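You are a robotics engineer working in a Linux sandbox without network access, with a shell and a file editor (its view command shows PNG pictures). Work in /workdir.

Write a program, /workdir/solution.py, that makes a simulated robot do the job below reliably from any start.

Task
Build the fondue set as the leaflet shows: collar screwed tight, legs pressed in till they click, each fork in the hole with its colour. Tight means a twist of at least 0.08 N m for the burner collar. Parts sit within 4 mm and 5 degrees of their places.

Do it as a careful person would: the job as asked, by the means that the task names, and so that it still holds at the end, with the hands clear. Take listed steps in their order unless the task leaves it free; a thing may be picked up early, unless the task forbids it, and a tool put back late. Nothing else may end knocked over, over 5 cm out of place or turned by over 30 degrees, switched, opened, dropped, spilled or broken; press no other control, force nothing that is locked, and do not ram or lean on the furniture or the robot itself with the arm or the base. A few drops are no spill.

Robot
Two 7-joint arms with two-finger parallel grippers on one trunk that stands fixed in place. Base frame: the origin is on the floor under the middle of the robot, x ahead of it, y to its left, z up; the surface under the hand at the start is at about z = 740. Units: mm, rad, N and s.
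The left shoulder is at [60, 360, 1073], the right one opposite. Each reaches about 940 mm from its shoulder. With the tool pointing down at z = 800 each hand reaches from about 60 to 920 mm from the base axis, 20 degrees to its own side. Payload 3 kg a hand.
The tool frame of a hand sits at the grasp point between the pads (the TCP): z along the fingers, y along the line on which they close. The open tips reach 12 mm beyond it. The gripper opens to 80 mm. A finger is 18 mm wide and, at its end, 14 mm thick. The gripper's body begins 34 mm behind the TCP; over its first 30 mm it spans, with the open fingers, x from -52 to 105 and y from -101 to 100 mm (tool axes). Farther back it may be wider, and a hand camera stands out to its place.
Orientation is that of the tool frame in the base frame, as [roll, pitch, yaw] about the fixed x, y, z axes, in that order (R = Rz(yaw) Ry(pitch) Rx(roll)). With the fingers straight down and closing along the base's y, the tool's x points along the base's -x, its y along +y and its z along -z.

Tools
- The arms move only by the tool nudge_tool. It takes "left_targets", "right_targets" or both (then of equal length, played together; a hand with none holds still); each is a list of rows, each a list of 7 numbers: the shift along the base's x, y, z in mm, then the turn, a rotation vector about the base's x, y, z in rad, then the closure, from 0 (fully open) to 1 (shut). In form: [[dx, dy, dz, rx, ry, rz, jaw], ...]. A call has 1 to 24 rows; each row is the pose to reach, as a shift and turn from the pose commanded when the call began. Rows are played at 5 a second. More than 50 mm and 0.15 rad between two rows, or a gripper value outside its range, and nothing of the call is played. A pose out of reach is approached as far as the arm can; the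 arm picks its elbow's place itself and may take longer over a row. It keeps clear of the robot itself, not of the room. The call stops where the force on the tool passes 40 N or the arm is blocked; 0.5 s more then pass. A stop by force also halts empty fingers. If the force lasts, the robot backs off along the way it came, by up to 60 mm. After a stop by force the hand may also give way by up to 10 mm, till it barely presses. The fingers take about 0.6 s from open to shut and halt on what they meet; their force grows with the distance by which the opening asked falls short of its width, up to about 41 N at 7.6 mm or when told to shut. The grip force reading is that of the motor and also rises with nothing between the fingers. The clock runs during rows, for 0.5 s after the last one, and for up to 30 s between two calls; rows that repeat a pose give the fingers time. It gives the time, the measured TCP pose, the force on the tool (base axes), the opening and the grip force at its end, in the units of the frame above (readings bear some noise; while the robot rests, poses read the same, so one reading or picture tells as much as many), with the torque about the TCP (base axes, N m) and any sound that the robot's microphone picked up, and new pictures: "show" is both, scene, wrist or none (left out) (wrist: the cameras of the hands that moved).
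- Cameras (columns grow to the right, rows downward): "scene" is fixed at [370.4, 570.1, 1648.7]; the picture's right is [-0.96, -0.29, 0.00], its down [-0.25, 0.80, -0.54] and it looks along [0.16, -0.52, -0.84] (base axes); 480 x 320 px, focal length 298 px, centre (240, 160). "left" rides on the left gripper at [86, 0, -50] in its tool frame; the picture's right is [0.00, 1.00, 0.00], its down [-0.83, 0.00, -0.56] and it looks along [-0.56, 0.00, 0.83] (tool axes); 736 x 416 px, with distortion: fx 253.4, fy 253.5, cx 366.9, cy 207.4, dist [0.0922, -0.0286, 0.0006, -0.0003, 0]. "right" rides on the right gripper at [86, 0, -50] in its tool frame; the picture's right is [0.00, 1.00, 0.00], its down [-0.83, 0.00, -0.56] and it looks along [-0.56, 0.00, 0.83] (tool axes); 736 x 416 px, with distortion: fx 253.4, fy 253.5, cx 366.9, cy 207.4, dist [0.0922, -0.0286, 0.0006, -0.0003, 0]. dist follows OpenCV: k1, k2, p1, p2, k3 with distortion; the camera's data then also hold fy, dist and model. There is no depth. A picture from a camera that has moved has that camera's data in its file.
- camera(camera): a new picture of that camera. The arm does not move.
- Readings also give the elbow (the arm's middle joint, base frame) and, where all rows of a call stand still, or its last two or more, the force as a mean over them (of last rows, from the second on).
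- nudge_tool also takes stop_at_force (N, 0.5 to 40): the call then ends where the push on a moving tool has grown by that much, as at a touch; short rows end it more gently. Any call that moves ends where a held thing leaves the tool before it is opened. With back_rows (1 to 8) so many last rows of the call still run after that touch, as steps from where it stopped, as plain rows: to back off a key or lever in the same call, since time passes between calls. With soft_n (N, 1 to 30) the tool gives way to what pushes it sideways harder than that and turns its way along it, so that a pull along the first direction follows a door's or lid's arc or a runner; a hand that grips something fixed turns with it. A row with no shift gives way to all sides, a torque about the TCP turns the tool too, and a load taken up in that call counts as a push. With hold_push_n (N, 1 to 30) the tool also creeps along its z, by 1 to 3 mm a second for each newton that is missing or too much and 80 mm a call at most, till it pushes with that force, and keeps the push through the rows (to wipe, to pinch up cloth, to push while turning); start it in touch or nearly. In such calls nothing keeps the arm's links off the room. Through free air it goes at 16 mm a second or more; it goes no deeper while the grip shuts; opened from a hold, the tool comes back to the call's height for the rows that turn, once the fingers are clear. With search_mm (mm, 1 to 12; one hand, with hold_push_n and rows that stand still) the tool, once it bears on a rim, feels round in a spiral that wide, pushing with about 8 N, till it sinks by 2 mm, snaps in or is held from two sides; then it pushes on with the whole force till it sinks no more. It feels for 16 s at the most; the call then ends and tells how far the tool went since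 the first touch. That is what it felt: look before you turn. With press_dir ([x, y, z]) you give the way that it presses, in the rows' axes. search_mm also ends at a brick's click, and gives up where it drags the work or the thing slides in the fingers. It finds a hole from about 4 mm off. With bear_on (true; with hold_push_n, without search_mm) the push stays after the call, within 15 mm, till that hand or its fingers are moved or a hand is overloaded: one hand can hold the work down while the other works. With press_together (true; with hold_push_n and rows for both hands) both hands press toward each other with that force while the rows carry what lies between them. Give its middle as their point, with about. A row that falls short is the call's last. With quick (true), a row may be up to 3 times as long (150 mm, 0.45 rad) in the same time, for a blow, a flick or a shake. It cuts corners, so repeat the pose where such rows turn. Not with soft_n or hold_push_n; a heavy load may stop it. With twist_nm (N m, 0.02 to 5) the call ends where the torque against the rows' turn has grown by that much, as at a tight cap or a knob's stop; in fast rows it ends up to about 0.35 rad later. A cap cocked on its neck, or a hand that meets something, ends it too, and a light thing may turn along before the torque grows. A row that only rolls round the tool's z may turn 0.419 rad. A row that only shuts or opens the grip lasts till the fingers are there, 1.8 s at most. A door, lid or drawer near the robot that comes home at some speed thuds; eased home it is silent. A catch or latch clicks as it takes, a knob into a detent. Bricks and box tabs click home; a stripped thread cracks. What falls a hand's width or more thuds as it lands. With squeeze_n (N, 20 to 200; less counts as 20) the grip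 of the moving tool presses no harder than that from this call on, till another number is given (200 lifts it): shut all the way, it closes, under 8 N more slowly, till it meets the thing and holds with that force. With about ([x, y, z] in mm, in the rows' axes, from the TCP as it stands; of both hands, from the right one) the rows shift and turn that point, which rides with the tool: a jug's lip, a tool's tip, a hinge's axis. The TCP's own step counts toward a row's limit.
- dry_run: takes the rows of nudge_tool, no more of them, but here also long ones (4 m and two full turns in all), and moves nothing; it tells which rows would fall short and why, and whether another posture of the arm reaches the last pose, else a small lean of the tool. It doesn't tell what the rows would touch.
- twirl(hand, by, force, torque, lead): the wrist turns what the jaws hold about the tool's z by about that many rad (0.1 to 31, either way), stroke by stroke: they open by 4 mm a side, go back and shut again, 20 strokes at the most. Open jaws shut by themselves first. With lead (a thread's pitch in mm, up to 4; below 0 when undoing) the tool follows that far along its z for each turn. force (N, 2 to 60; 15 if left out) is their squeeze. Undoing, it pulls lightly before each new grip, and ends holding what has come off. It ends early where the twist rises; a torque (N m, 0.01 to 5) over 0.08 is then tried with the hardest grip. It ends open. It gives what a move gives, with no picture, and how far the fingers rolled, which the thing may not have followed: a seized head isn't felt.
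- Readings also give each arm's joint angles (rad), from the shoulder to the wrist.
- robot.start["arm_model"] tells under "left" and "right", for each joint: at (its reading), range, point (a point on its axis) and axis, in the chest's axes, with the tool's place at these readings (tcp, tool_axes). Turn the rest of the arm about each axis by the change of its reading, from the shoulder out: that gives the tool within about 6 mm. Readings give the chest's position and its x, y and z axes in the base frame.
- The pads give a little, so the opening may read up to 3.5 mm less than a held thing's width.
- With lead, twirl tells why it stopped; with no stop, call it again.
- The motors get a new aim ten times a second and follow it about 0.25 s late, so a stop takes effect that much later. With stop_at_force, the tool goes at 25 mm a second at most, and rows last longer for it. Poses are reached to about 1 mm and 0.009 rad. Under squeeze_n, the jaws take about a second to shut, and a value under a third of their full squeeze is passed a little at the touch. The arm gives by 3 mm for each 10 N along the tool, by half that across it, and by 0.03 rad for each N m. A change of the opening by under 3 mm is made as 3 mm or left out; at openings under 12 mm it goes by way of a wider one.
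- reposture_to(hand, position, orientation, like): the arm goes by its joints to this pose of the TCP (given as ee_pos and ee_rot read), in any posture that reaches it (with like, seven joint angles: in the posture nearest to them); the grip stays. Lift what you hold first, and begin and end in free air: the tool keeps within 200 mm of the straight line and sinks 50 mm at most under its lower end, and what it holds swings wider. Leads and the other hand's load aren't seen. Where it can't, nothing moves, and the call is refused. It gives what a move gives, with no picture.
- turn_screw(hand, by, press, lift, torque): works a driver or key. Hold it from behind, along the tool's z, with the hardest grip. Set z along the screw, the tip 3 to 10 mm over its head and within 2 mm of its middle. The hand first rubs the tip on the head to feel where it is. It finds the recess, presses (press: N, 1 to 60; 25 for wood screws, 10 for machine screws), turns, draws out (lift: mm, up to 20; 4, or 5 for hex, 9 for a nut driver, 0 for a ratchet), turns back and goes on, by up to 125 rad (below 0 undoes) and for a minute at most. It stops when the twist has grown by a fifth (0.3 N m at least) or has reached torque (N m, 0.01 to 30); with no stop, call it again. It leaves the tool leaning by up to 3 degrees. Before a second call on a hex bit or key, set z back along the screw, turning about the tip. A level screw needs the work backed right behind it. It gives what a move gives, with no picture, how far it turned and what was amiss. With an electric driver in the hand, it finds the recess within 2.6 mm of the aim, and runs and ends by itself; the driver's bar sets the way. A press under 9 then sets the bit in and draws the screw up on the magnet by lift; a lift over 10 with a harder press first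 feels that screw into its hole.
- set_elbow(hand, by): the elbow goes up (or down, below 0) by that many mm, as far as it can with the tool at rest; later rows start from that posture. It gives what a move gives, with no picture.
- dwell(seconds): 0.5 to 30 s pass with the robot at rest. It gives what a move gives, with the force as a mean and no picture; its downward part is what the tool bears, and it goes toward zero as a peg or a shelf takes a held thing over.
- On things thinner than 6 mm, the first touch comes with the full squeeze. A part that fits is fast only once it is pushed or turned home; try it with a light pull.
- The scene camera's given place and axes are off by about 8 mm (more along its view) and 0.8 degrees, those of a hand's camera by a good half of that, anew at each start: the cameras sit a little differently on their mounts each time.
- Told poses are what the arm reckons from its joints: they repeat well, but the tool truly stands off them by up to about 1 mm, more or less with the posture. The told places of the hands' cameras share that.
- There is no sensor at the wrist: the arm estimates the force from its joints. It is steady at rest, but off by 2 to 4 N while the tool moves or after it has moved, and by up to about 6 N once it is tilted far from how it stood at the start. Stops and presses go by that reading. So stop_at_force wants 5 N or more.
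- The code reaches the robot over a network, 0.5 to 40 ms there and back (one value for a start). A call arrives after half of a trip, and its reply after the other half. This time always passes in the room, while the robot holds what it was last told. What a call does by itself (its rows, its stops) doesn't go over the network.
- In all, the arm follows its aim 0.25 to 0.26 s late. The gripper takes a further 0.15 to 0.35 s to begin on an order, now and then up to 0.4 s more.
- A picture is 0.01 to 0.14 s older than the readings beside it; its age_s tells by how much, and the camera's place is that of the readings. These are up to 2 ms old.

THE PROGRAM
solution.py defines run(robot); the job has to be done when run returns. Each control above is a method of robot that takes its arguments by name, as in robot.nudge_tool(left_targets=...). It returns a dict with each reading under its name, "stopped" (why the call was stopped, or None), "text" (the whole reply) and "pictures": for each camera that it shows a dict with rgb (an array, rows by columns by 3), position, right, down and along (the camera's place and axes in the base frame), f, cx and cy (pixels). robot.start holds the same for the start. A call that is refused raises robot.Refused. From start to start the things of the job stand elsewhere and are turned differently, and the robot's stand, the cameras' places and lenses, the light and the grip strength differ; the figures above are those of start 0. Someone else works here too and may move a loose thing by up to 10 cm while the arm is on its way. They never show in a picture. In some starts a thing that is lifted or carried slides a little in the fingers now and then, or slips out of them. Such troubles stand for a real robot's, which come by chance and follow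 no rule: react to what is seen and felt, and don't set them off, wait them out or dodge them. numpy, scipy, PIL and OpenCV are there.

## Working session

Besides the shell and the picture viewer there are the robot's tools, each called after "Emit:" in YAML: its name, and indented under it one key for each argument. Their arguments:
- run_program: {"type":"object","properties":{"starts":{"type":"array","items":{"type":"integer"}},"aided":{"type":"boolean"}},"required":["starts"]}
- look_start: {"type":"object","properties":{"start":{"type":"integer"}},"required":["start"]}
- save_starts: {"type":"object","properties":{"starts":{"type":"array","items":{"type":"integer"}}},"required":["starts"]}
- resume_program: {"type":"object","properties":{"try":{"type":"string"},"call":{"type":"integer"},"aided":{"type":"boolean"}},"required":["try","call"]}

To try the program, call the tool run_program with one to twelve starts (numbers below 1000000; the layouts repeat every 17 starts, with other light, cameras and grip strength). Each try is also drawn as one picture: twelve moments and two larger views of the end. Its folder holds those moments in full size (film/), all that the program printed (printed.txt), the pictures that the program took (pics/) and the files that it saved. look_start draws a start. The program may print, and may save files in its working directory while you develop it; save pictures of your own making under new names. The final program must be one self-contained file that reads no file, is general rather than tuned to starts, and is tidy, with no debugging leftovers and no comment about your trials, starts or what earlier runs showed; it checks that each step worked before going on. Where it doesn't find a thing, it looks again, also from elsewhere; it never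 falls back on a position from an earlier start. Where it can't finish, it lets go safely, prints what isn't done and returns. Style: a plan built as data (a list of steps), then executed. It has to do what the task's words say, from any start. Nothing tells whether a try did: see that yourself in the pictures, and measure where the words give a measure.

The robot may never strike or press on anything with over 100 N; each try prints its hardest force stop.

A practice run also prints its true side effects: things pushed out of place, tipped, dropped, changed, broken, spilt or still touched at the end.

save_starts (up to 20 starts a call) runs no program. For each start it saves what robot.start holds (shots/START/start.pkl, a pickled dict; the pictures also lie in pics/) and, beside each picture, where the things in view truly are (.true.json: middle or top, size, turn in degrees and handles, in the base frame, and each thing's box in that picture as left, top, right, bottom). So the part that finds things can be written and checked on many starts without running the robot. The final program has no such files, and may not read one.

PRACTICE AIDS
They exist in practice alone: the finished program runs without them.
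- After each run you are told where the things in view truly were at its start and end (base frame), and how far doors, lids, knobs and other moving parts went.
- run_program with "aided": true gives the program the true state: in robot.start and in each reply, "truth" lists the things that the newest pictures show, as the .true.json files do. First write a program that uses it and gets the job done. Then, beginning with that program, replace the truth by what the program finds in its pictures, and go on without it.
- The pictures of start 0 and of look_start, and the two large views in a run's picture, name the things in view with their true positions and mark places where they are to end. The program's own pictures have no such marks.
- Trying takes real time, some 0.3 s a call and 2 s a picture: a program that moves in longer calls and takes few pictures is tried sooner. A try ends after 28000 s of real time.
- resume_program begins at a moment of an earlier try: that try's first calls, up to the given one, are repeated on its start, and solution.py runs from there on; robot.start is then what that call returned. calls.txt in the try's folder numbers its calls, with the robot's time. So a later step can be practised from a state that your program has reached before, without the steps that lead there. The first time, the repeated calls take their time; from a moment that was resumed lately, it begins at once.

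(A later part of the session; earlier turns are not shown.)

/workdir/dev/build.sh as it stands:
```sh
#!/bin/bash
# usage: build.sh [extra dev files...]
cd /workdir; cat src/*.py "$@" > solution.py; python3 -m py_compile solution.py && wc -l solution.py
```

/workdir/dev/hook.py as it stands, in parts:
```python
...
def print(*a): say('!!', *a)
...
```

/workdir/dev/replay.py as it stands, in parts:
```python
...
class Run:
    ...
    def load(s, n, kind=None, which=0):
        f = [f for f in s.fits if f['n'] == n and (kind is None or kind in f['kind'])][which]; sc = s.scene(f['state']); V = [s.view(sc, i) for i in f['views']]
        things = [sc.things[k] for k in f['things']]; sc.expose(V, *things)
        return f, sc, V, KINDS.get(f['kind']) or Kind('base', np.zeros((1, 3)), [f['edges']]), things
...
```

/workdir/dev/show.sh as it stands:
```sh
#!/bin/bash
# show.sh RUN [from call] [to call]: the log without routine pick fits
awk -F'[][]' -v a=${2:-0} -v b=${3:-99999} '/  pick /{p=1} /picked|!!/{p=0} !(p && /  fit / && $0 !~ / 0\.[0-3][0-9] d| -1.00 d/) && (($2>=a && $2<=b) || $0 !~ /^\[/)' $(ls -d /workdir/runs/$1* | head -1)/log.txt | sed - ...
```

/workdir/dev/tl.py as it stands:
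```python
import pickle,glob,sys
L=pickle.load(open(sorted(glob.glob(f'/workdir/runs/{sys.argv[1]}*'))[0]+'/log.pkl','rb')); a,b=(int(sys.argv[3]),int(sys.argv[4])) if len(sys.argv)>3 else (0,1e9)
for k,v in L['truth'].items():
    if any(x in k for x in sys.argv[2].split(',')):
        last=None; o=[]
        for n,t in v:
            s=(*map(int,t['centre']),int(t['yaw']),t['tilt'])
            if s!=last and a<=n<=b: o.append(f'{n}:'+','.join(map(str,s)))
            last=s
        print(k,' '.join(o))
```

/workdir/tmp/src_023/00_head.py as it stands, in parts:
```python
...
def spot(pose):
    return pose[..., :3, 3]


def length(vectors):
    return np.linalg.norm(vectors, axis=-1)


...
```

```bash
cd /workdir/dev; cat > t30.py <<'EOF'
from lib import *
for r in sys.argv[1:]:
    L = pickle.load(open(glob.glob(f'/workdir/runs/{r}')[0] + '/log.pkl', 'rb'))
    print(r, [(f['kind'][:3], [int(length(spot(v['tool'] @ v['mount']) - spot(f['best']))) for v in f['views']]) for f in L['fits'] if 'fork' in f['kind'] and len(f['views']) > 1 and f['views'][0]['hand'] != f['views'][1]['hand']][::2])
EOF
python3 t30.py 023_start1 023_start2 023_start5; cat merits.py; python3 merits.py 023 2>&1 | head -50
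```

```text
023_start1 [('pur', [288, 280]), ('pur', [287, 279]), ('whi', [310, 360]), ('blu', [286, 361]), ('gre', [308, 361]), ('gre', [309, 361]), ('gre', [309, 357]), ('yel', [238, 361]), ('yel', [238, 360]), ('red', [237, 358])]
023_start2 [('pur', [247, 359]), ('whi', [300, 361]), ('whi', [300, 364]), ('whi', [301, 363]), ('whi', [302, 361, 360]), ('whi', [302, 356, 354]), ('whi', [302, 354, 357]), ('whi', [302, 360, 360]), ('blu', [299, 365]), ('blu', [301, 364]), ('blu', [302, 354]), ('gre', [299, 356]), ('gre', [300, 355]), ('gre', [300, 363]), ('yel', [300, 360]), ('yel', [302, 356]), ('red', [247, 360])]
023_start5 [('pur', [254, 363]), ('pur', [254, 358]), ('whi', [306, 360]), ('blu', [306, 362]), ('blu', [307, 362]), ('blu', [307, 358]), ('gre', [306, 360]), ('yel', [306, 362]), ('yel', [306, 362]), ('yel', [307, 359]), ('yel', [307, 360, 361]), ('yel', [307, 358, 358]), ('yel', [307, 360, 360]), ('yel', [307, 353, 278]), ('yel', [307, 279, 358]), ('red', [254, 360])]
import glob,sys,re,numpy as np,collections
S=collections.defaultdict(list)
for d in glob.glob(f'/workdir/runs/{sys.argv[1]}_*'):
    phase=part=None; k=0
    L=open(d+'/log.txt').read().split('\n')
    for l,nx in zip(L,L[1:]):
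        m=re.search(r'=== \d+ (.*) t=',l)
        if m: part=m.group(1)
        if '  pick ' in l: phase='look'; seen=[]
        elif 'picked' in l: phase='lift'
        elif l.endswith('insert'): phase='ins'
        elif 'inserted' in l: phase='conf'
        elif '!!' in l or 'set down' in l: phase=None
        m=re.search(r'\[(\d+)\] +fit (.*) x(\d) (\S+)',l)
        if m and phase and part:
            n,kind,v,x=m.groups(); name=part.split()[-1] if 'rail' not in part else 'rail'; name='burner' if part=='burner bowl' else name
            if kind==part and phase=='look':
                if n not in seen: seen.append(n); S[name,f'look{len(seen)}'].append(float(x))
            elif kind==part: S[name,phase+v].append(float(x))
            elif kind in('base','board'): S[name,kind+v].append(float(x))
for name in dict.fromkeys(k[0] for k in S):
    print(name,' | '.join(f"{p} {np.mean(np.array(v)<0)*100:.0f}%- ".replace(' 0%- ',' ')+'/'.join(f'{100*q:.0f}' for q in np.percentile([x for x in v if x>=0] or [0],[0,10,50])) for (k,p),v in sorted(S.items()) if k==name and len(v)>3))
burner base1 61/62/66 | board1 61/62/66 | conf1 46/53/62 | ins1 51/56/66 | lift1 55/58/70 | look1 56/64/69 | look2 6/64/67 | look3 61/63/68
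cup base1 46/46/54 | board1 55/58/60 | conf1 76/77/83 | ins1 54/66/73 | lift1 52/60/71 | look1 74/76/80 | look2 4/61/76 | look3 58/66/72
collar base1 41/42/54 | board1 47/48/66 | ins1 64/68/74 | lift1 56/70/74 | look1 60/63/67 | look2 64/65/77 | look3 71/74/76
snuffer base1 32/34/52 | board1 61/61/71 | conf1 43/47/50 | ins1 49/52/58 | lift1 36/45/55 | look1 57/57/71 | look2 50/55/65 | look3 48/49/64
leg base1 59/62/70 | board1 59/62/70 | ins1 51/62/70 | lift1 15%- 36/53/67 | look1 55/59/67 | look2 53/60/70 | look3 48/57/73
ring base1 54/55/65 | board1 62/62/70 | conf1 53/53/57 | ins1 59/60/66 | lift1 64/64/70 | look1 74/77/82 | look2 68/70/75 | look3 58/63/68
pot base1 14%- 16/18/26 | board1 67/68/71 | conf1 17/75/79 | conf2 15/32/73 | conf3 13/31/75 | ins1 40/42/55 | lift1 25/41/50 | look1 77/80/84 | look2 61/69/75 | look3 51/55/68
bowl base1 22/42/56 | board1 22/42/56 | conf1 59/67/76 | ins1 47/50/57 | lift1 3%- 36/47/55 | look1 1/66/76 | look2 11/51/62 | look3 46/52/57
rail base1 33/35/51 | board1 33/36/51 | conf1 66/67/72 | ins1 49/51/57 | lift1 50/52/66 | look1 74/76/80 | look2 56/57/75 | look3 47/49/65
fork base2 1%- 31/38/52 | base3 38/38/52 | board1 92%- 40/41/45 | ins1 10/31/42 | ins2 17/36/46 | ins3 14/18/43 | lift1 25/33/43 | look1 5/58/68 | look2 45/52/58 | look3 17/30/43
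```

```bash
cd /workdir; dev/build.sh dev/hook.py; rm -rf tmp/src_024; cp -r src tmp/src_024
```

```text
1924 solution.py
```

Emit:
run_program:
  starts: [13,14,15,16,21,27]
  aided: true

```text
start 13: the program ran to its end; ended at 1722 s after 929 calls; force stops 0; side effects: none; picture: runs/024_start13/film.png
truly, at the start (base frame, mm): fondue board middle [671.0, -86.0, 761.0], turned -87.0 degrees; burner bowl middle [554.0, -329.0, 753.0], turned 86.0 degrees; fuel cup middle [496.0, -458.0, 756.0], turned -108.0 degrees; snuffer middle [458.0, -283.0, 753.0], turned 27.0 degrees; pot ring middle [658.0, -540.0, 748.0], turned -166.0 degrees; cheese pot middle [890.0, -494.0, 778.0], turned 9.0 degrees; fork rail middle [875.0, 285.0, 762.0], turned 131.0 degrees; red dipping fork middle [538.0, 267.0, 760.0], turned -85.0 degrees; yellow dipping fork middle [528.0, 369.0, 760.0], turned -85.0 degrees; green dipping fork middle [545.0, 200.0, 760.0], turned -85.0 degrees; blue dipping fork middle [532.0, 335.0, 760.0], turned -85.0 degrees; white dipping fork middle [541.0, 233.0, 760.0], turned -85.0 degrees; purple dipping fork middle [535.0, 301.0, 760.0], turned -85.0 degrees; pickle bowl middle [880.0, 56.0, 761.0], turned 176.0 degrees; pickle bowl middle [852.0, -49.0, 761.0], turned -17.0 degrees; pickle bowl middle [856.0, -164.0, 761.0], turned 43.0 degrees
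truly, at the end (base frame, mm): fondue board middle [671.0, -86.0, 761.0], turned -87.0 degrees; burner bowl middle [641.0, -87.0, 767.0], turned -86.0 degrees; snuffer middle [671.0, -85.0, 807.0], turned 30.0 degrees; pot ring middle [671.0, -87.0, 860.0], turned -87.0 degrees; cheese pot middle [711.0, -100.0, 898.0], turned 73.0 degrees; fork rail middle [664.0, 58.0, 788.0], turned -87.0 degrees; red dipping fork middle [599.0, 62.0, 873.0], turned 110.0 degrees; yellow dipping fork middle [625.0, 64.0, 873.0], turned 110.0 degrees; green dipping fork middle [651.0, 65.0, 873.0], turned 113.0 degrees; blue dipping fork middle [674.0, 64.0, 873.0], turned 131.0 degrees; white dipping fork middle [702.0, 66.0, 873.0], turned 130.0 degrees; purple dipping fork middle [726.0, 68.0, 873.0], turned 131.0 degrees; pickle bowl middle [611.0, -225.0, 775.0], turned 135.0 degrees; pickle bowl middle [678.0, -221.0, 775.0], turned -43.0 degrees; pickle bowl middle [744.0, -217.0, 775.0], turned 32.0 degrees; burner collar middle [670.0, -85.0, 787.0], turned 123.0 degrees

start 14: the program ran to its end; ended at 818 s after 395 calls; force stops 0; side effects: w leg1 is still touched; picture: runs/024_start14/film.png
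truly, at the start (base frame, mm): fondue board middle [632.0, -62.0, 761.0], turned -92.0 degrees; burner bowl middle [439.0, -342.0, 753.0], turned 34.0 degrees; fuel cup middle [447.0, -226.0, 756.0], turned 147.0 degrees; snuffer middle [450.0, -45.0, 753.0], turned 64.0 degrees; pot ring middle [471.0, -517.0, 748.0], turned 164.0 degrees; cheese pot middle [667.0, -441.0, 778.0], turned -172.0 degrees; fork rail middle [533.0, 486.0, 762.0], turned 103.0 degrees; red dipping fork middle [553.0, 287.0, 760.0], turned -107.0 degrees; yellow dipping fork middle [581.0, 385.0, 760.0], turned -107.0 degrees; green dipping fork middle [534.0, 221.0, 760.0], turned -107.0 degrees; blue dipping fork middle [572.0, 352.0, 760.0], turned -107.0 degrees; white dipping fork middle [543.0, 254.0, 760.0], turned -107.0 degrees; purple dipping fork middle [562.0, 319.0, 760.0], turned -107.0 degrees; pickle bowl middle [797.0, 81.0, 761.0], turned 16.0 degrees; pickle bowl middle [780.0, 230.0, 761.0], turned 127.0 degrees; pickle bowl middle [810.0, -58.0, 761.0], turned -155.0 degrees
truly, at the end (base frame, mm): fondue board middle [575.0, 28.0, 775.0], turned -133.0 degrees; burner bowl middle [500.0, 100.0, 772.0], turned -126.0 degrees; snuffer middle [582.0, 363.0, 758.0], turned -98.0 degrees; pot ring middle [471.0, -517.0, 748.0], turned 164.0 degrees; cheese pot middle [667.0, -441.0, 778.0], turned -172.0 degrees; fork rail middle [533.0, 486.0, 762.0], turned 103.0 degrees; red dipping fork middle [549.0, 314.0, 760.0], turned -101.0 degrees; yellow dipping fork middle [568.0, 414.0, 760.0], turned -101.0 degrees; green dipping fork middle [536.0, 247.0, 760.0], turned -100.0 degrees; blue dipping fork middle [562.0, 380.0, 760.0], turned -100.0 degrees; white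 dipping fork middle [542.0, 281.0, 760.0], turned -101.0 degrees; purple dipping fork middle [555.0, 346.0, 760.0], turned -101.0 degrees; pickle bowl middle [735.0, -315.0, 761.0], turned -89.0 degrees; pickle bowl middle [780.0, 230.0, 761.0], turned 127.0 degrees; pickle bowl middle [561.0, -314.0, 761.0], turned 175.0 degrees; burner collar middle [474.0, 119.0, 757.0], turned 54.0 degrees

start 15: the program ran to its end; ended at 2164 s after 1142 calls; force stops 0; side effects: none; picture: runs/024_start15/film.png
truly, at the start (base frame, mm): fondue board middle [661.0, -134.0, 761.0], turned -89.0 degrees; burner bowl middle [606.0, -390.0, 753.0], turned -65.0 degrees; fuel cup middle [455.0, -383.0, 756.0], turned -31.0 degrees; snuffer middle [502.0, -138.0, 753.0], turned -112.0 degrees; pot ring middle [625.0, -583.0, 748.0], turned 89.0 degrees; cheese pot middle [852.0, -504.0, 778.0], turned -73.0 degrees; fork rail middle [816.0, 255.0, 762.0], turned 115.0 degrees; red dipping fork middle [546.0, 225.0, 760.0], turned -89.0 degrees; yellow dipping fork middle [543.0, 327.0, 760.0], turned -89.0 degrees; green dipping fork middle [548.0, 157.0, 760.0], turned -89.0 degrees; blue dipping fork middle [544.0, 293.0, 760.0], turned -89.0 degrees; white dipping fork middle [547.0, 191.0, 760.0], turned -89.0 degrees; purple dipping fork middle [545.0, 259.0, 760.0], turned -89.0 degrees; pickle bowl middle [844.0, 62.0, 761.0], turned -157.0 degrees; pickle bowl middle [826.0, -109.0, 761.0], turned -88.0 degrees; pickle bowl middle [850.0, -190.0, 761.0], turned 75.0 degrees
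truly, at the end (base frame, mm): fondue board middle [661.0, -134.0, 761.0], turned -89.0 degrees; burner bowl middle [632.0, -134.0, 767.0], turned -90.0 degrees; snuffer middle [662.0, -134.0, 807.0], turned -125.0 degrees; pot ring middle [661.0, -133.0, 860.0], turned 91.0 degrees; cheese pot middle [699.0, -147.0, 898.0], turned 72.0 degrees; fork rail middle [750.0, 210.0, 762.0], turned 0.0 degrees; red dipping fork middle [546.0, 225.0, 760.0], turned -89.0 degrees; yellow dipping fork middle [543.0, 327.0, 760.0], turned -89.0 degrees; green dipping fork middle [548.0, 157.0, 760.0], turned -89.0 degrees; blue dipping fork middle [544.0, 293.0, 760.0], turned -89.0 degrees; white dipping fork middle [547.0, 191.0, 760.0], turned -89.0 degrees; purple dipping fork middle [545.0, 259.0, 760.0], turned -89.0 degrees; pickle bowl middle [478.0, -246.0, 765.0], turned 14.0 degrees; pickle bowl middle [729.0, -267.0, 775.0], turned -86.0 degrees; pickle bowl middle [663.0, -269.0, 775.0], turned 106.0 degrees; burner collar middle [662.0, -134.0, 787.0], turned 89.0 degrees

start 16: the program ran to its end; ended at 1513 s after 802 calls; force stops 0; side effects: none; picture: runs/024_start16/film.png
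truly, at the start (base frame, mm): fondue board middle [641.0, -102.0, 761.0], turned -90.0 degrees; burner bowl middle [517.0, -335.0, 753.0], turned -92.0 degrees; fuel cup middle [660.0, -485.0, 756.0], turned 76.0 degrees; snuffer middle [490.0, -220.0, 753.0], turned 19.0 degrees; pot ring middle [508.0, -474.0, 748.0], turned 86.0 degrees; cheese pot middle [905.0, -448.0, 778.0], turned 61.0 degrees; fork rail middle [831.0, 306.0, 762.0], turned -164.0 degrees; red dipping fork middle [586.0, 254.0, 760.0], turned -97.0 degrees; yellow dipping fork middle [599.0, 355.0, 760.0], turned -97.0 degrees; green dipping fork middle [578.0, 186.0, 760.0], turned -97.0 degrees; blue dipping fork middle [595.0, 321.0, 760.0], turned -97.0 degrees; white dipping fork middle [582.0, 220.0, 760.0], turned -97.0 degrees; purple dipping fork middle [591.0, 287.0, 760.0], turned -97.0 degrees; pickle bowl middle [817.0, -48.0, 761.0], turned -65.0 degrees; pickle bowl middle [832.0, 116.0, 761.0], turned -69.0 degrees; pickle bowl middle [844.0, -262.0, 761.0], turned -51.0 degrees
truly, at the end (base frame, mm): fondue board middle [641.0, -102.0, 761.0], turned -90.0 degrees; burner bowl middle [611.0, -101.0, 767.0], turned -91.0 degrees; snuffer middle [640.0, -100.0, 807.0], turned 35.0 degrees; pot ring middle [641.0, -101.0, 860.0], turned 180.0 degrees; cheese pot middle [676.0, -114.0, 898.0], turned 71.0 degrees; fork rail middle [641.0, 43.0, 788.0], turned -90.0 degrees; red dipping fork middle [576.0, 49.0, 873.0], turned 113.0 degrees; yellow dipping fork middle [609.0, 49.0, 873.0], turned 113.0 degrees; green dipping fork middle [629.0, 51.0, 873.0], turned 113.0 degrees; blue dipping fork middle [651.0, 48.0, 873.0], turned 124.0 degrees; white dipping fork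 middle [674.0, 49.0, 873.0], turned 127.0 degrees; purple dipping fork middle [699.0, 51.0, 873.0], turned 127.0 degrees; pickle bowl middle [642.0, -237.0, 775.0], turned -79.0 degrees; pickle bowl middle [575.0, -237.0, 775.0], turned -67.0 degrees; pickle bowl middle [708.0, -236.0, 775.0], turned -22.0 degrees; burner collar middle [641.0, -101.0, 787.0], turned 89.0 degrees

start 21: the program ran to its end; ended at 249 s after 123 calls; force stops 0; side effects: none; picture: runs/024_start21/film.png
truly, at the start (base frame, mm): fondue board middle [656.0, -109.0, 761.0], turned -90.0 degrees; burner bowl middle [507.0, -365.0, 753.0], turned -79.0 degrees; fuel cup middle [481.0, -256.0, 756.0], turned -70.0 degrees; snuffer middle [484.0, -105.0, 753.0], turned -103.0 degrees; pot ring middle [530.0, -524.0, 748.0], turned -100.0 degrees; cheese pot middle [751.0, -487.0, 778.0], turned -154.0 degrees; fork rail middle [848.0, 82.0, 762.0], turned 177.0 degrees; red dipping fork middle [564.0, 272.0, 760.0], turned -66.0 degrees; yellow dipping fork middle [521.0, 365.0, 760.0], turned -66.0 degrees; green dipping fork middle [592.0, 210.0, 760.0], turned -66.0 degrees; blue dipping fork middle [535.0, 334.0, 760.0], turned -66.0 degrees; white dipping fork middle [578.0, 241.0, 760.0], turned -66.0 degrees; purple dipping fork middle [550.0, 303.0, 760.0], turned -66.0 degrees; pickle bowl middle [829.0, 242.0, 761.0], turned 94.0 degrees; pickle bowl middle [831.0, -124.0, 761.0], turned -128.0 degrees; pickle bowl middle [826.0, -241.0, 761.0], turned 39.0 degrees
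truly, at the end (base frame, mm): fondue board middle [656.0, -109.0, 761.0], turned -90.0 degrees; burner bowl middle [507.0, -365.0, 753.0], turned -79.0 degrees; fuel cup middle [481.0, -256.0, 756.0], turned -70.0 degrees; snuffer middle [484.0, -105.0, 753.0], turned -103.0 degrees; pot ring middle [530.0, -524.0, 748.0], turned -100.0 degrees; cheese pot middle [751.0, -487.0, 778.0], turned -154.0 degrees; fork rail middle [848.0, 82.0, 762.0], turned 177.0 degrees; red dipping fork middle [564.0, 272.0, 760.0], turned -66.0 degrees; yellow dipping fork middle [521.0, 365.0, 760.0], turned -66.0 degrees; green dipping fork middle [592.0, 210.0, 760.0], turned -66.0 degrees; blue dipping fork middle [535.0, 334.0, 760.0], turned -66.0 degrees; white dipping fork middle [578.0, 241.0, 760.0], turned -66.0 degrees; purple dipping fork middle [550.0, 303.0, 760.0], turned -66.0 degrees; pickle bowl middle [829.0, 242.0, 761.0], turned 94.0 degrees; pickle bowl middle [831.0, -124.0, 761.0], turned -128.0 degrees; pickle bowl middle [826.0, -241.0, 761.0], turned 39.0 degrees

start 27: the program ran to its end; ended at 2117 s after 1234 calls; force stops 0; side effects: none; picture: runs/024_start27/film.png
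truly, at the start (base frame, mm): fondue board middle [557.0, 45.0, 761.0], turned -88.0 degrees; burner bowl middle [476.0, -220.0, 753.0], turned -101.0 degrees; fuel cup middle [398.0, -139.0, 756.0], turned 89.0 degrees; snuffer middle [373.0, 39.0, 753.0], turned -90.0 degrees; pot ring middle [426.0, -382.0, 748.0], turned -7.0 degrees; cheese pot middle [652.0, -411.0, 778.0], turned 87.0 degrees; fork rail middle [775.0, 393.0, 762.0], turned -168.0 degrees; red dipping fork middle [551.0, 378.0, 760.0], turned -95.0 degrees; yellow dipping fork middle [558.0, 480.0, 760.0], turned -95.0 degrees; green dipping fork middle [546.0, 310.0, 760.0], turned -95.0 degrees; blue dipping fork middle [556.0, 446.0, 760.0], turned -95.0 degrees; white dipping fork middle [548.0, 344.0, 760.0], turned -95.0 degrees; purple dipping fork middle [553.0, 412.0, 760.0], turned -95.0 degrees; pickle bowl middle [741.0, 179.0, 761.0], turned 165.0 degrees; pickle bowl middle [594.0, -241.0, 761.0], turned 85.0 degrees; pickle bowl middle [749.0, -90.0, 761.0], turned -106.0 degrees
truly, at the end (base frame, mm): fondue board middle [557.0, 45.0, 761.0], turned -88.0 degrees; burner bowl middle [528.0, 43.0, 767.0], turned -88.0 degrees; snuffer middle [558.0, 43.0, 807.0], turned -43.0 degrees; pot ring middle [558.0, 46.0, 860.0], turned 92.0 degrees; cheese pot middle [596.0, 32.0, 898.0], turned 73.0 degrees; fork rail middle [551.0, 189.0, 788.0], turned -88.0 degrees; red dipping fork middle [485.0, 194.0, 873.0], turned -155.0 degrees; yellow dipping fork middle [511.0, 195.0, 873.0], turned 115.0 degrees; green dipping fork middle [536.0, 196.0, 873.0], turned 115.0 degrees; blue dipping fork middle [560.0, 196.0, 873.0], turned 130.0 degrees; white dipping fork middle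 [585.0, 197.0, 873.0], turned 129.0 degrees; purple dipping fork middle [609.0, 198.0, 873.0], turned 130.0 degrees; pickle bowl middle [498.0, -94.0, 775.0], turned -105.0 degrees; pickle bowl middle [563.0, -90.0, 775.0], turned 132.0 degrees; pickle bowl middle [629.0, -87.0, 775.0], turned -73.0 degrees; burner collar middle [557.0, 44.0, 787.0], turned -178.0 degrees
```

```bash
cd /workdir; for s in 13 14 15 16 21 27; do echo "--- $s"; grep -E '!!|END|Error|found again|GRIP' runs/024_start$s/log.txt | cut -c1-170; done; dev/show.sh 024_start21 | tail -22
```

```text
--- 13
[81] !! mishap: it is not where it was
[91]   found again burner bowl [ 483.5 -347.3  753.1] lean 0
[226]   GRIP changed [ 1.11  0.09 -0.78] [-0.36 -4.72  0.2 ] op 54.3
[406]   GRIP changed [ 0.76 -0.43  0.91] [-2.92 -0.23  0.62] op 3.3
[431]   GRIP changed [-0.95 -0.18 -0.94] [5.23 0.55 1.8 ] op 3.6
[451]   GRIP changed [ 1.39  0.14 -2.55] [  0.31 -13.29  -0.14] op 53.4
[469]   GRIP changed [-1.29 -0.08 -1.63] [4.82 0.31 2.4 ] op 5.1
[471]   GRIP changed [ 0.65 -0.07 -1.78] [ 1.9  -0.48 -1.31] op 5.1
[902]   GRIP changed [ 0.43 -0.05  0.15] [ 2.72  0.77 -0.76] op 3.3
[922] !! The fondue set is built.
[929] END t=1722 real=2394
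--- 14
[82] !! mishap: it slipped out of the fingers
[90]   found again burner bowl [ 425.7 -340.1  753.2] lean 0
[97] !! mishap: it is not where it was
[107]   found again burner bowl [ 508.4 -313.7  753.2] lean 0
[316] !! mishap: it slipped out of the fingers
[323]   found again stand leg [675.3 -13.  800.8] lean 0
[334] !! mishap: it is not where it was
[341]   found again stand leg [ 668.6 -104.   800.8] lean 0
[359]   GRIP changed [ 2.34 -0.08 -5.67] [0.13 8.88 0.02] op 13.0
[363]   GRIP changed [ 0.74  0.05 -2.84] [-0.95 17.44  0.06] op 12.6
[387] !! mishap: the board is not where it was
[387] !! mishap: the left arm finds no way
[387] !! mishap: the left arm finds no way
[387] !! mishap: the left arm finds no way
[387] !! mishap: the left arm finds no way
[387] !! mishap: the left arm finds no way
[387] !! mishap: the left arm finds no way
[387] !! mishap: the left arm finds no way
[387] !! mishap: the left arm finds no way
[387] !! mishap: the left arm finds no way
[387] !! mishap: the left arm finds no way
[387] !! mishap: the left arm finds no way
[387] !! mishap: the left arm finds no way
[387] !! mishap: the left arm finds no way
[387] !! mishap: the left arm finds no way
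[387] !! mishap: the left arm finds no way
[387] !! mishap: the left arm finds no way
[387] !! mishap: the left arm finds no way
[387] !! mishap: the left arm finds no way
[387] !! mishap: the left arm finds no way
[387] !! mishap: the left arm finds no way
[387] !! mishap: the left arm finds no way
[387] !! Stopped, because the left arm finds no way. Not done: press the legs in; lay the ring on the legs; set the pot on the ring; set the pickle bowls into the board; 
[395] END t=818 real=1236
--- 15
[86] !! mishap: it is not where it was
[95]   found again burner bowl [ 545.9 -380.   753.9] lean 0
[234] !! mishap: it slipped out of the fingers
[241]   found again pickle bowl [844.2  62.  761.9] lean 0
[435]   GRIP changed [-0.54  0.15 -0.6 ] [-2.33 -0.61 -0.5 ] op 3.4
[463]   GRIP changed [-0.68  0.85 -1.96] [-5.4   0.06 -1.27] op 3.4
[485]   GRIP changed [-1.5  -0.61 -1.3 ] [4.24 0.25 2.75] op 5.4
[507] !! mishap: it slipped out of the fingers
[548] !! mishap: the pickle bowl cannot be found
[589] !! mishap: the pickle bowl cannot be found
[630] !! mishap: the pickle bowl cannot be found
[672] !! mishap: the pickle bowl cannot be found
[713] !! mishap: the pickle bowl cannot be found
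[754] !! mishap: the pickle bowl cannot be found
[802] !! mishap: the pickle bowl cannot be found
[850] !! mishap: the pickle bowl cannot be found
[893] !! mishap: the pickle bowl cannot be found
[934] !! mishap: the pickle bowl cannot be found
[975] !! mishap: the pickle bowl cannot be found
[1016] !! mishap: the pickle bowl cannot be found
[1057] !! mishap: the pickle bowl cannot be found
[1098] !! mishap: the pickle bowl cannot be found
[1140] !! mishap: the pickle bowl cannot be found
[1140] !! Stopped, because the pickle bowl cannot be found. Not done: set the pickle bowls into the board; set the fork rail on its pins; stand each fork in the hole of i
[1142] END t=2164 real=2233
--- 16
[353]   GRIP changed [-0.19  0.24  0.13] [-2.42  0.7  -0.24] op 5.5
[376]   GRIP changed [-0.49 -0.09 -1.86] [5.08 0.25 0.88] op 4.1
[378]   GRIP changed [ 0.99 -0.45 -2.03] [ 0.45 -0.98 -2.18] op 4.1
[391] !! mishap: it is not where it was
[399]   found again pickle bowl [ 787.8 -300.1  760.6] lean 0
[410]   GRIP changed [-0.88 -0.05 -2.06] [5.06 0.45 1.59] op 4.8
[437]   GRIP changed [-0.09 -0.5  -2.36] [5.15 0.82 0.27] op 4.4
[799] !! The fondue set is built.
[802] END t=1513 real=2045
--- 21
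[120] !! Stopped, because the fork rail cannot be found. Not done: find the parts; set the burner bowl into the board; put the fuel cup into the burner bowl; screw the co
[123] END t=249 real=250
--- 27
[306]   GRIP changed [-0.6  -0.06 -1.26] [ 3.35 -0.66 -1.18] op 3.2
[334]   GRIP changed [-0.74  0.43 -1.28] [-3.78 -0.31 -1.45] op 4.8
[357]   GRIP changed [-1.49 -0.33 -2.36] [4.94 0.42 2.82] op 4.4
[615]   GRIP changed [-0.38  0.75  0.36] [-0.25 -2.55 -1.14] op 10.4
[663] !! mishap: it does not go in
[805] !! mishap: it does not go in
[1157] !! mishap: it slipped out of the fingers
[1165]   found again red fork [546.2 394.  760.2] lean 90
[1231] !! The fondue set is built.
[1234] END t=2117 real=3156
[23] search board 8 [0.61, 0.39]
[61] calibrated 0.66 [655.55 -108.61 766.3 ] 0.9504367878467367 [array([82.29, -2.46, -47.15]), array([84.35, -3.01, -52.37])]
[61] search cheese pot 8 [0.59, 0.22]
[61] found cheese pot 8 [[752.7, -484.4, 779.4]]
[61] search pot ring 8 [0.54, 0.09]
[61] found pot ring 8 [[534.5, -522.7, 749.0]]
[61] search fork rail 8 [0.4, 0.13]
[64] search fork rail 9 [0.28, 0.12]
[88] search fork rail 17 [0.3, 0.11]
[120] !! Stopped, because the fork rail cannot be found. Not done: find the parts; set the burner bowl into the board; put the fuel cup into the burner bowl; screw the collar tight; put the snuffer on; bring far parts within reach
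[123] END t=249 real=250
```

```bash
cd /workdir; dev/show.sh 024_start14 300 395 | grep -v 'finds no way' | head -90; python3 dev/tl.py 024_start14 board,leg 305 395 | head -60
```

```text
[300] fit board x1 0.63 d [-0.49 0.11 -0.02] [0. 0. 0.1]
[300] fit stand leg x1 0.59 d [-0.12 -0.9 0.37] [-1.5 0.5 0.1]
[300] === 6 stand leg t=605 real=763
[300] pick left [464. 110. 802.] cost 0.3 grip [0. 0. 80.] z [0. 0. -1.] q [0.55 0.01 0. 2.46 0. 0.67 -0.83]
[310] fit leg block x1 0.36 d [-0.18 0.27 0.08] [-0. 0. 0.2]
[315] picked: op 13.0 F [1.4 0.5 -3.3] M [-0.07 -0.04 -0.11]
[316] !! mishap: it slipped out of the fingers
[319] search stand leg 1 [0.43]
[319] search stand leg 1 [0.17]
[323] search stand leg 2 [0.47]
[323] search stand leg 2 [0.28]
[323] found again stand leg [675.3 -13. 800.8] lean 0
[323] pick right [675. -13. 801.] cost 6.1 grip [10. 0. 78.] z [-0.94 0. -0.34] q [0.85 0.75 -0.09 1.57 -1.26 1.29 -0.87]
[334] fit stand leg x1 0.14 d [0.29 -0.06 0. ] [0. -0. -0.]
[334] !! mishap: it is not where it was
[338] search stand leg 1 [0.55]
[338] search stand leg 1 [0.43]
[341] search stand leg 2 [0.55]
[341] search stand leg 2 [0.4]
[341] found again stand leg [668.6 -104. 800.8] lean 0
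[341] pick right [669. -104. 801.] cost 4.3 grip [0. 0. 82.] z [-0.25 0. -0.97] q [0.45 0.46 -0.01 1.83 -0.33 0.79 -1.69]
[350] fit stand leg x1 -1.00 d [0. 0. 0.] [0. 0. 0.]
[350] fit stand leg x1 -1.00 d [0. 0. 0.] [0. 0. 0.]
[352] fit stand leg x1 -1.00 d [0. 0. 0.] [0. 0. 0.]
[352] fit stand leg x2 -1.00 d [0. 0. 0.] [0. 0. 0.]
[357] picked: op 13.0 F [-1.8 -0.5 1.9] M [0.14 -0.24 0.02]
[359] fit stand leg x1 0.26 d [0.02 -0.18 -0.06] [-0.2 0. -0. ]
[359] fit stand leg x1 0.55 d [0.84 -0.1 0.14] [0.1 0.3 0. ]
[359] GRIP changed [2.34 -0.08 -5.67] [0.13 8.88 0.02] op 13.0
[359] fit pickle bowl x1 -1.00 d [0. 0. 0.] [0. 0. 0.]
[359] fit leaflet x1 0.54 d [2.63 -0.04 0.46] [0.1 -0.1 -0.2]
[359] insert
[360] r {} [613.5 -107.6 916.5] F [-0.7 0.7 -9.6] op 12.6 | heard: thud
[363] fit stand leg x1 0.37 d [0.06 -0.18 0.01] [0.1 0. 0. ]
[363] fit stand leg x1 0.71 d [0.48 0.1 0.15] [-0.9 0.3 0.2]
[363] GRIP changed [0.74 0.05 -2.84] [-0.95 17.44 0.06] op 12.6
[363] fit board x1 0.02 d [2.85 -1.08 0.06] [0. -0. -0.2]
[363] fit base x1 0.02 d [-0.96 -0.33 0.05] [-0. 0. -0.]
[370] REFUSED reposture_to it found no way there; nothing moved
[378] fit stand leg x2 0.72 d [0.25 0. 0. ] [-0.2 -0.2 0. ]
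[378] fit stand leg x2 0.69 d [-0. -0.37 -0.15] [0. -0.1 -0. ]
[378] fit board x1 0.02 d [0.63 -0.33 0.15] [0. -0. -0.]
[378] fit base x2 0.02 d [0.75 -0.17 0.19] [-0. -0. 0.3]
[387] fit stand leg x3 0.72 d [-0.85 0.58 2.56] [-0.6 -2. 0.2]
[387] fit stand leg x3 0.73 d [-0.5 0.46 3.25] [-0.6 -1.7 0.2]
[387] fit board x1 0.01 d [1.92 -0.3 0.02] [-0. -0. -0.2]
[387] fit base x3 0.07 d [-0.47 -0.09 -0.23] [0. 0. -0.1]
[387] fit board x3 0.07 d [-2.91 4.06 0.12] [0.1 0.1 -0.2]
[387] !! mishap: the board is not where it was
[388] r {'stop_at_force': 6} [586.7 -11.2 884.5] F [1.3 0.5 -6.7] op 12.6 | stopped in row 3 
[395] END t=818 real=1236
fondue board 358:639,-70,787,-92,9 360:596,-80,828,-108,21 361:581,27,807,-129,14 362:578,31,805,-129,14 365:578,31,805,-130,13 366:578,32,805,-130,13 371:578,32,804,-130,13 375:578,33,804,-130,13 385:578,33,804,-131,13 388:578,34,802,-131,13 389:575,28,775,-133,8
```

View /workdir/runs/024_start14/film.png

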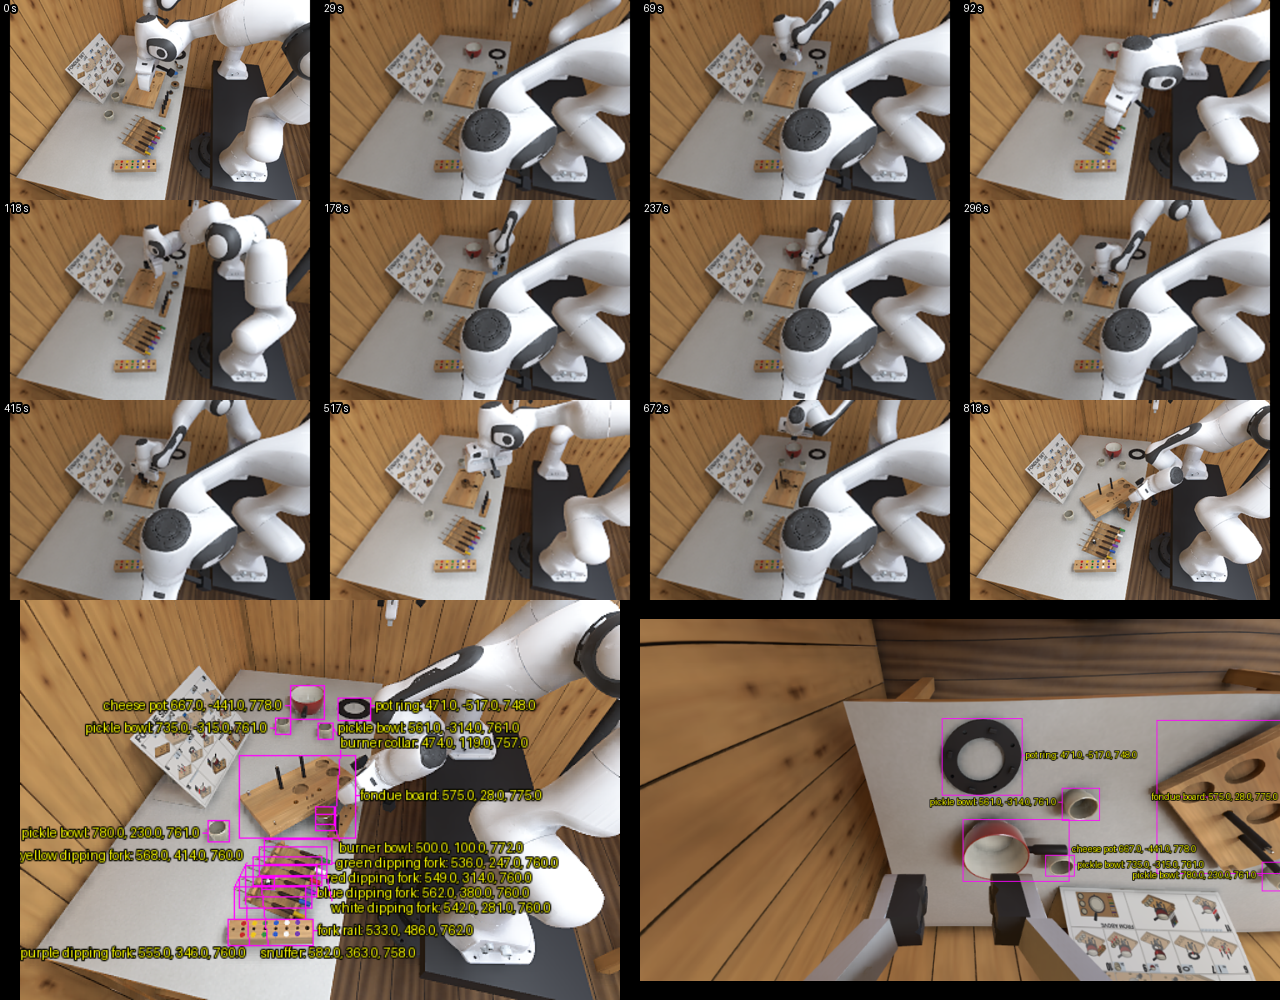

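```bash
cd /workdir; head -12 runs/024_start21/log.txt | cut -c1-200; ls runs/024_start21/pics | grep png | head -40 | tr '\n' ' '; python3 - <<'EOF'
import cv2,glob,numpy as np
f=sorted(glob.glob('/workdir/runs/024_start21/pics/*.png'),key=lambda s:int(s.split('/')[-1].split('_')[0]))
f=[x for x in f if not x.split('/')[-1].startswith('000')]
ims=[cv2.imread(f[i])[::-1,::-1] for i in (0,1,2,16)]
cv2.imwrite('/workdir/tmp/a.png',np.vstack([np.hstack(ims[:2]),np.hstack(ims[2:])]))
EOF
echo; dev/show.sh 024_start27 590 700 | cut -c1-150 | head -70
```

```text
[23]     search board 8 [0.61, 0.39]
[61]   calibrated 0.66 [ 655.55 -108.61  766.3 ] 0.9504367878467367 [array([ 82.29,  -2.46, -47.15]), array([ 84.35,  -3.01, -52.37])]
[61]     search cheese pot 8 [0.59, 0.22]
[61]   found cheese pot 8 [[752.7, -484.4, 779.4]]
[61]     search pot ring 8 [0.54, 0.09]
[61]   found pot ring 8 [[534.5, -522.7, 749.0]]
[61]     search fork rail 8 [0.4, 0.13]
[64]     search fork rail 9 [0.28, 0.12]
[88]     search fork rail 17 [0.3, 0.11]
[120] !! Stopped, because the fork rail cannot be found. Not done: find the parts; set the burner bowl into the board; put the fuel cup into the burner bowl; screw the collar tight; put the snuffer on
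[123] END t=249 real=250
000_left.png 000_right.png 000_scene.png 005_left.png 008_left.png 010_left.png 013_left.png 022_right.png 025_right.png 027_right.png 030_right.png 034_right.png 039_right.png 044_right.png 048_right.png 062_left.png 068_left.png 072_left.png 078_left.png 082_left.png 086_left.png 088_left.png 091_left.png 093_left.png 102_right.png 106_right.png 109_right.png 111_right.png 123_left.png 125_left.png 128_left.png 130_left.png 141_right.png 143_right.png 146_right.png 148_right.png 
[591] l {'stop_at_force': 7} [607.5 192.9 1012.2] F [-0.6 -1.1 1.6] op 10.4 | stopped in row 4 
[594] l {'stop_at_force': 7} [606.2 193. 1012.1] F [-0.7 -0.7 1.8] op 10.4 | stopped in row 4 
[597] l {'stop_at_force': 7} [604.9 193.2 1011.9] F [-0.6 0.2 2.9] op 10.4 | stopped in row 4 
[600] l {'stop_at_force': 7} [604.9 191.4 1012.1] F [-1.6 0. 1. ] op 10.4 | stopped in row 4 
[603] l {'stop_at_force': 7} [605.1 190.2 1011.8] F [-0.5 0.5 1.2] op 10.4 | stopped in row 4 
[606] l {'stop_at_force': 7} [606.8 190.3 1011.8] F [-0.9 0.1 2.2] op 10.4 | stopped in row 4 
[609] l {'stop_at_force': 7} [608. 190.3 1011.9] F [-1. -0.1 0.9] op 10.4 | stopped in row 4 
[615] fit purple fork x3 0.45 d [-0.33 -0.08 0.39] [-0.2 -2.6 -1.1]
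[615] fit purple fork x3 0.42 d [0.04 0.05 0.49] [-0.1 0.6 -0.4]
[615] GRIP changed [-0.38 0.75 0.36] [-0.25 -2.55 -1.14] op 10.4
[615] fit board x1 -1.00 d [0. 0. 0.] [0. 0. 0.]
[615] fit base x3 0.55 d [-0.91 1.25 0.35] [0. 0.2 -0.1]
[621] fit purple fork x3 0.39 d [-0.54 -0.48 0.22] [0.2 -0.6 0.1]
[621] fit purple fork x3 0.40 d [-0.61 -0.33 0.07] [0.2 0.5 0.1]
[621] fit board x1 -1.00 d [0. 0. 0.] [0. 0. 0.]
[621] fit base x3 0.54 d [-0.86 1.41 0.28] [0. 0.1 -0.1]
[623] l {'stop_at_force': 7} [606.4 192. 1011.8] F [0. -0.1 3.4] op 10.4 | stopped in row 4 
[626] l {'stop_at_force': 7} [607.8 192.2 1011.5] F [-1.9 0.7 1.4] op 10.4 | stopped in row 4 
[629] l {'stop_at_force': 7} [606.5 193.1 1011.5] F [-1. 0.6 2. ] op 10.4 | stopped in row 4 
[632] l {'stop_at_force': 7} [605.5 193.1 1011.6] F [-0.3 -0.6 0.8] op 10.4 | stopped in row 4 
[635] l {'stop_at_force': 7} [605.7 191.7 1011.3] F [-1. 1.1 0.5] op 10.4 | stopped in row 4 
[638] l {'stop_at_force': 7} [606.8 192.1 1011.5] F [-0.2 -0.2 1.6] op 10.4 | stopped in row 4 
[641] l {'stop_at_force': 7} [607.8 192.5 1011.2] F [-0.6 -0.4 2.8] op 10.4 | stopped in row 4 
[644] l {'stop_at_force': 7} [607.9 193.5 1011.2] F [-0.3 1. 1.4] op 10.4 | stopped in row 4 
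[647] l {'stop_at_force': 7} [606.6 193.9 1011.5] F [-0.5 0.8 0.8] op 10.4 | stopped in row 4 
[650] l {'stop_at_force': 7} [605.3 194.1 1011.4] F [-0.6 -0.6 1.3] op 10.4 | stopped in row 5 
[653] l {'stop_at_force': 7} [604.4 192.1 1011.2] F [-0.5 0.1 0.9] op 10.4 | stopped in row 5 
[656] l {'stop_at_force': 7} [604.6 191.7 1011.4] F [0.2 0.3 2.3] op 10.4 | stopped in row 4 
[659] l {'stop_at_force': 7} [605.7 190.5 1011.4] F [-0.5 0.2 1. ] op 10.4 | stopped in row 4 
[662] l {'stop_at_force': 7} [607.9 192.1 1011. ] F [-0.1 0.2 1.7] op 10.4 | stopped in row 4 
[663] !! mishap: it does not go in
[665] insert
[670] fit purple fork x2 0.34 d [0.48 -0.46 0.1 ] [0.1 -1.9 -0.2]
[670] fit purple fork x2 0.35 d [0.14 -0.36 0.22] [0. -0.7 -0.4]
[670] fit board x1 -1.00 d [0. 0. 0.] [0. 0. 0.]
[670] fit base x2 0.56 d [-0.99 1.51 0.21] [0. 0.1 -0.1]
[673] fit purple fork x2 0.37 d [0.73 -0.46 -0.48] [0.1 -0.4 -0.1]
[673] fit purple fork x2 0.37 d [0.12 -0.49 -0.82] [0.1 0.7 -0.1]
[673] fit board x1 -1.00 d [0. 0. 0.] [0. 0. 0.]
[673] fit base x2 0.54 d [-0.4 0.22 0.29] [-0. 0.1 -0.2]
[676] fit purple fork x2 0.41 d [0.21 -0.19 -0.2 ] [-0. 0.2 -0.4]
[676] fit purple fork x2 0.41 d [0.21 -0.19 -0.2 ] [-0. 0.2 -0.4]
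[676] fit board x1 -1.00 d [0. 0. 0.] [0. 0. 0.]
[676] fit base x2 0.53 d [-0.95 1.44 0.22] [0. 0.1 -0.1]
[679] fit purple fork x2 0.40 d [0.07 -0.22 -0.2 ] [0.1 -0.3 0. ]
[679] fit purple fork x2 0.40 d [-0.09 -0.2 -0.07] [0.1 0.7 0. ]
[679] fit board x1 -1.00 d [0. 0. 0.] [0. 0. 0.]
[679] fit base x2 0.54 d [-1. 1.27 0.22] [0. 0.1 -0.1]
[681] l {'stop_at_force': 7} [606. 191.7 1010.9] F [-1.2 -0.6 1.5] op 10.4 | stopped in row 4 
[684] l {'stop_at_force': 7} [607.9 191.3 1011. ] F [-1.3 -0.7 1.9] op 10.4 | stopped in row 4 
[687] l {'stop_at_force': 7} [607.6 192.6 1011. ] F [0. 0.3 2. ] op 10.4 | stopped in row 4 
[690] l {'stop_at_force': 7} [605.9 192. 1010.7] F [-0.9 0.9 0.9] op 10.4 | stopped in row 4 
[693] l {'stop_at_force': 7} [605.4 190.9 1010.9] F [-0.4 0. 0.9] op 10.4 | stopped in row 4 
[696] l {'stop_at_force': 7} [607.5 191. 1010.7] F [-0.4 -0.3 2.5] op 10.4 | stopped in row 4 
```

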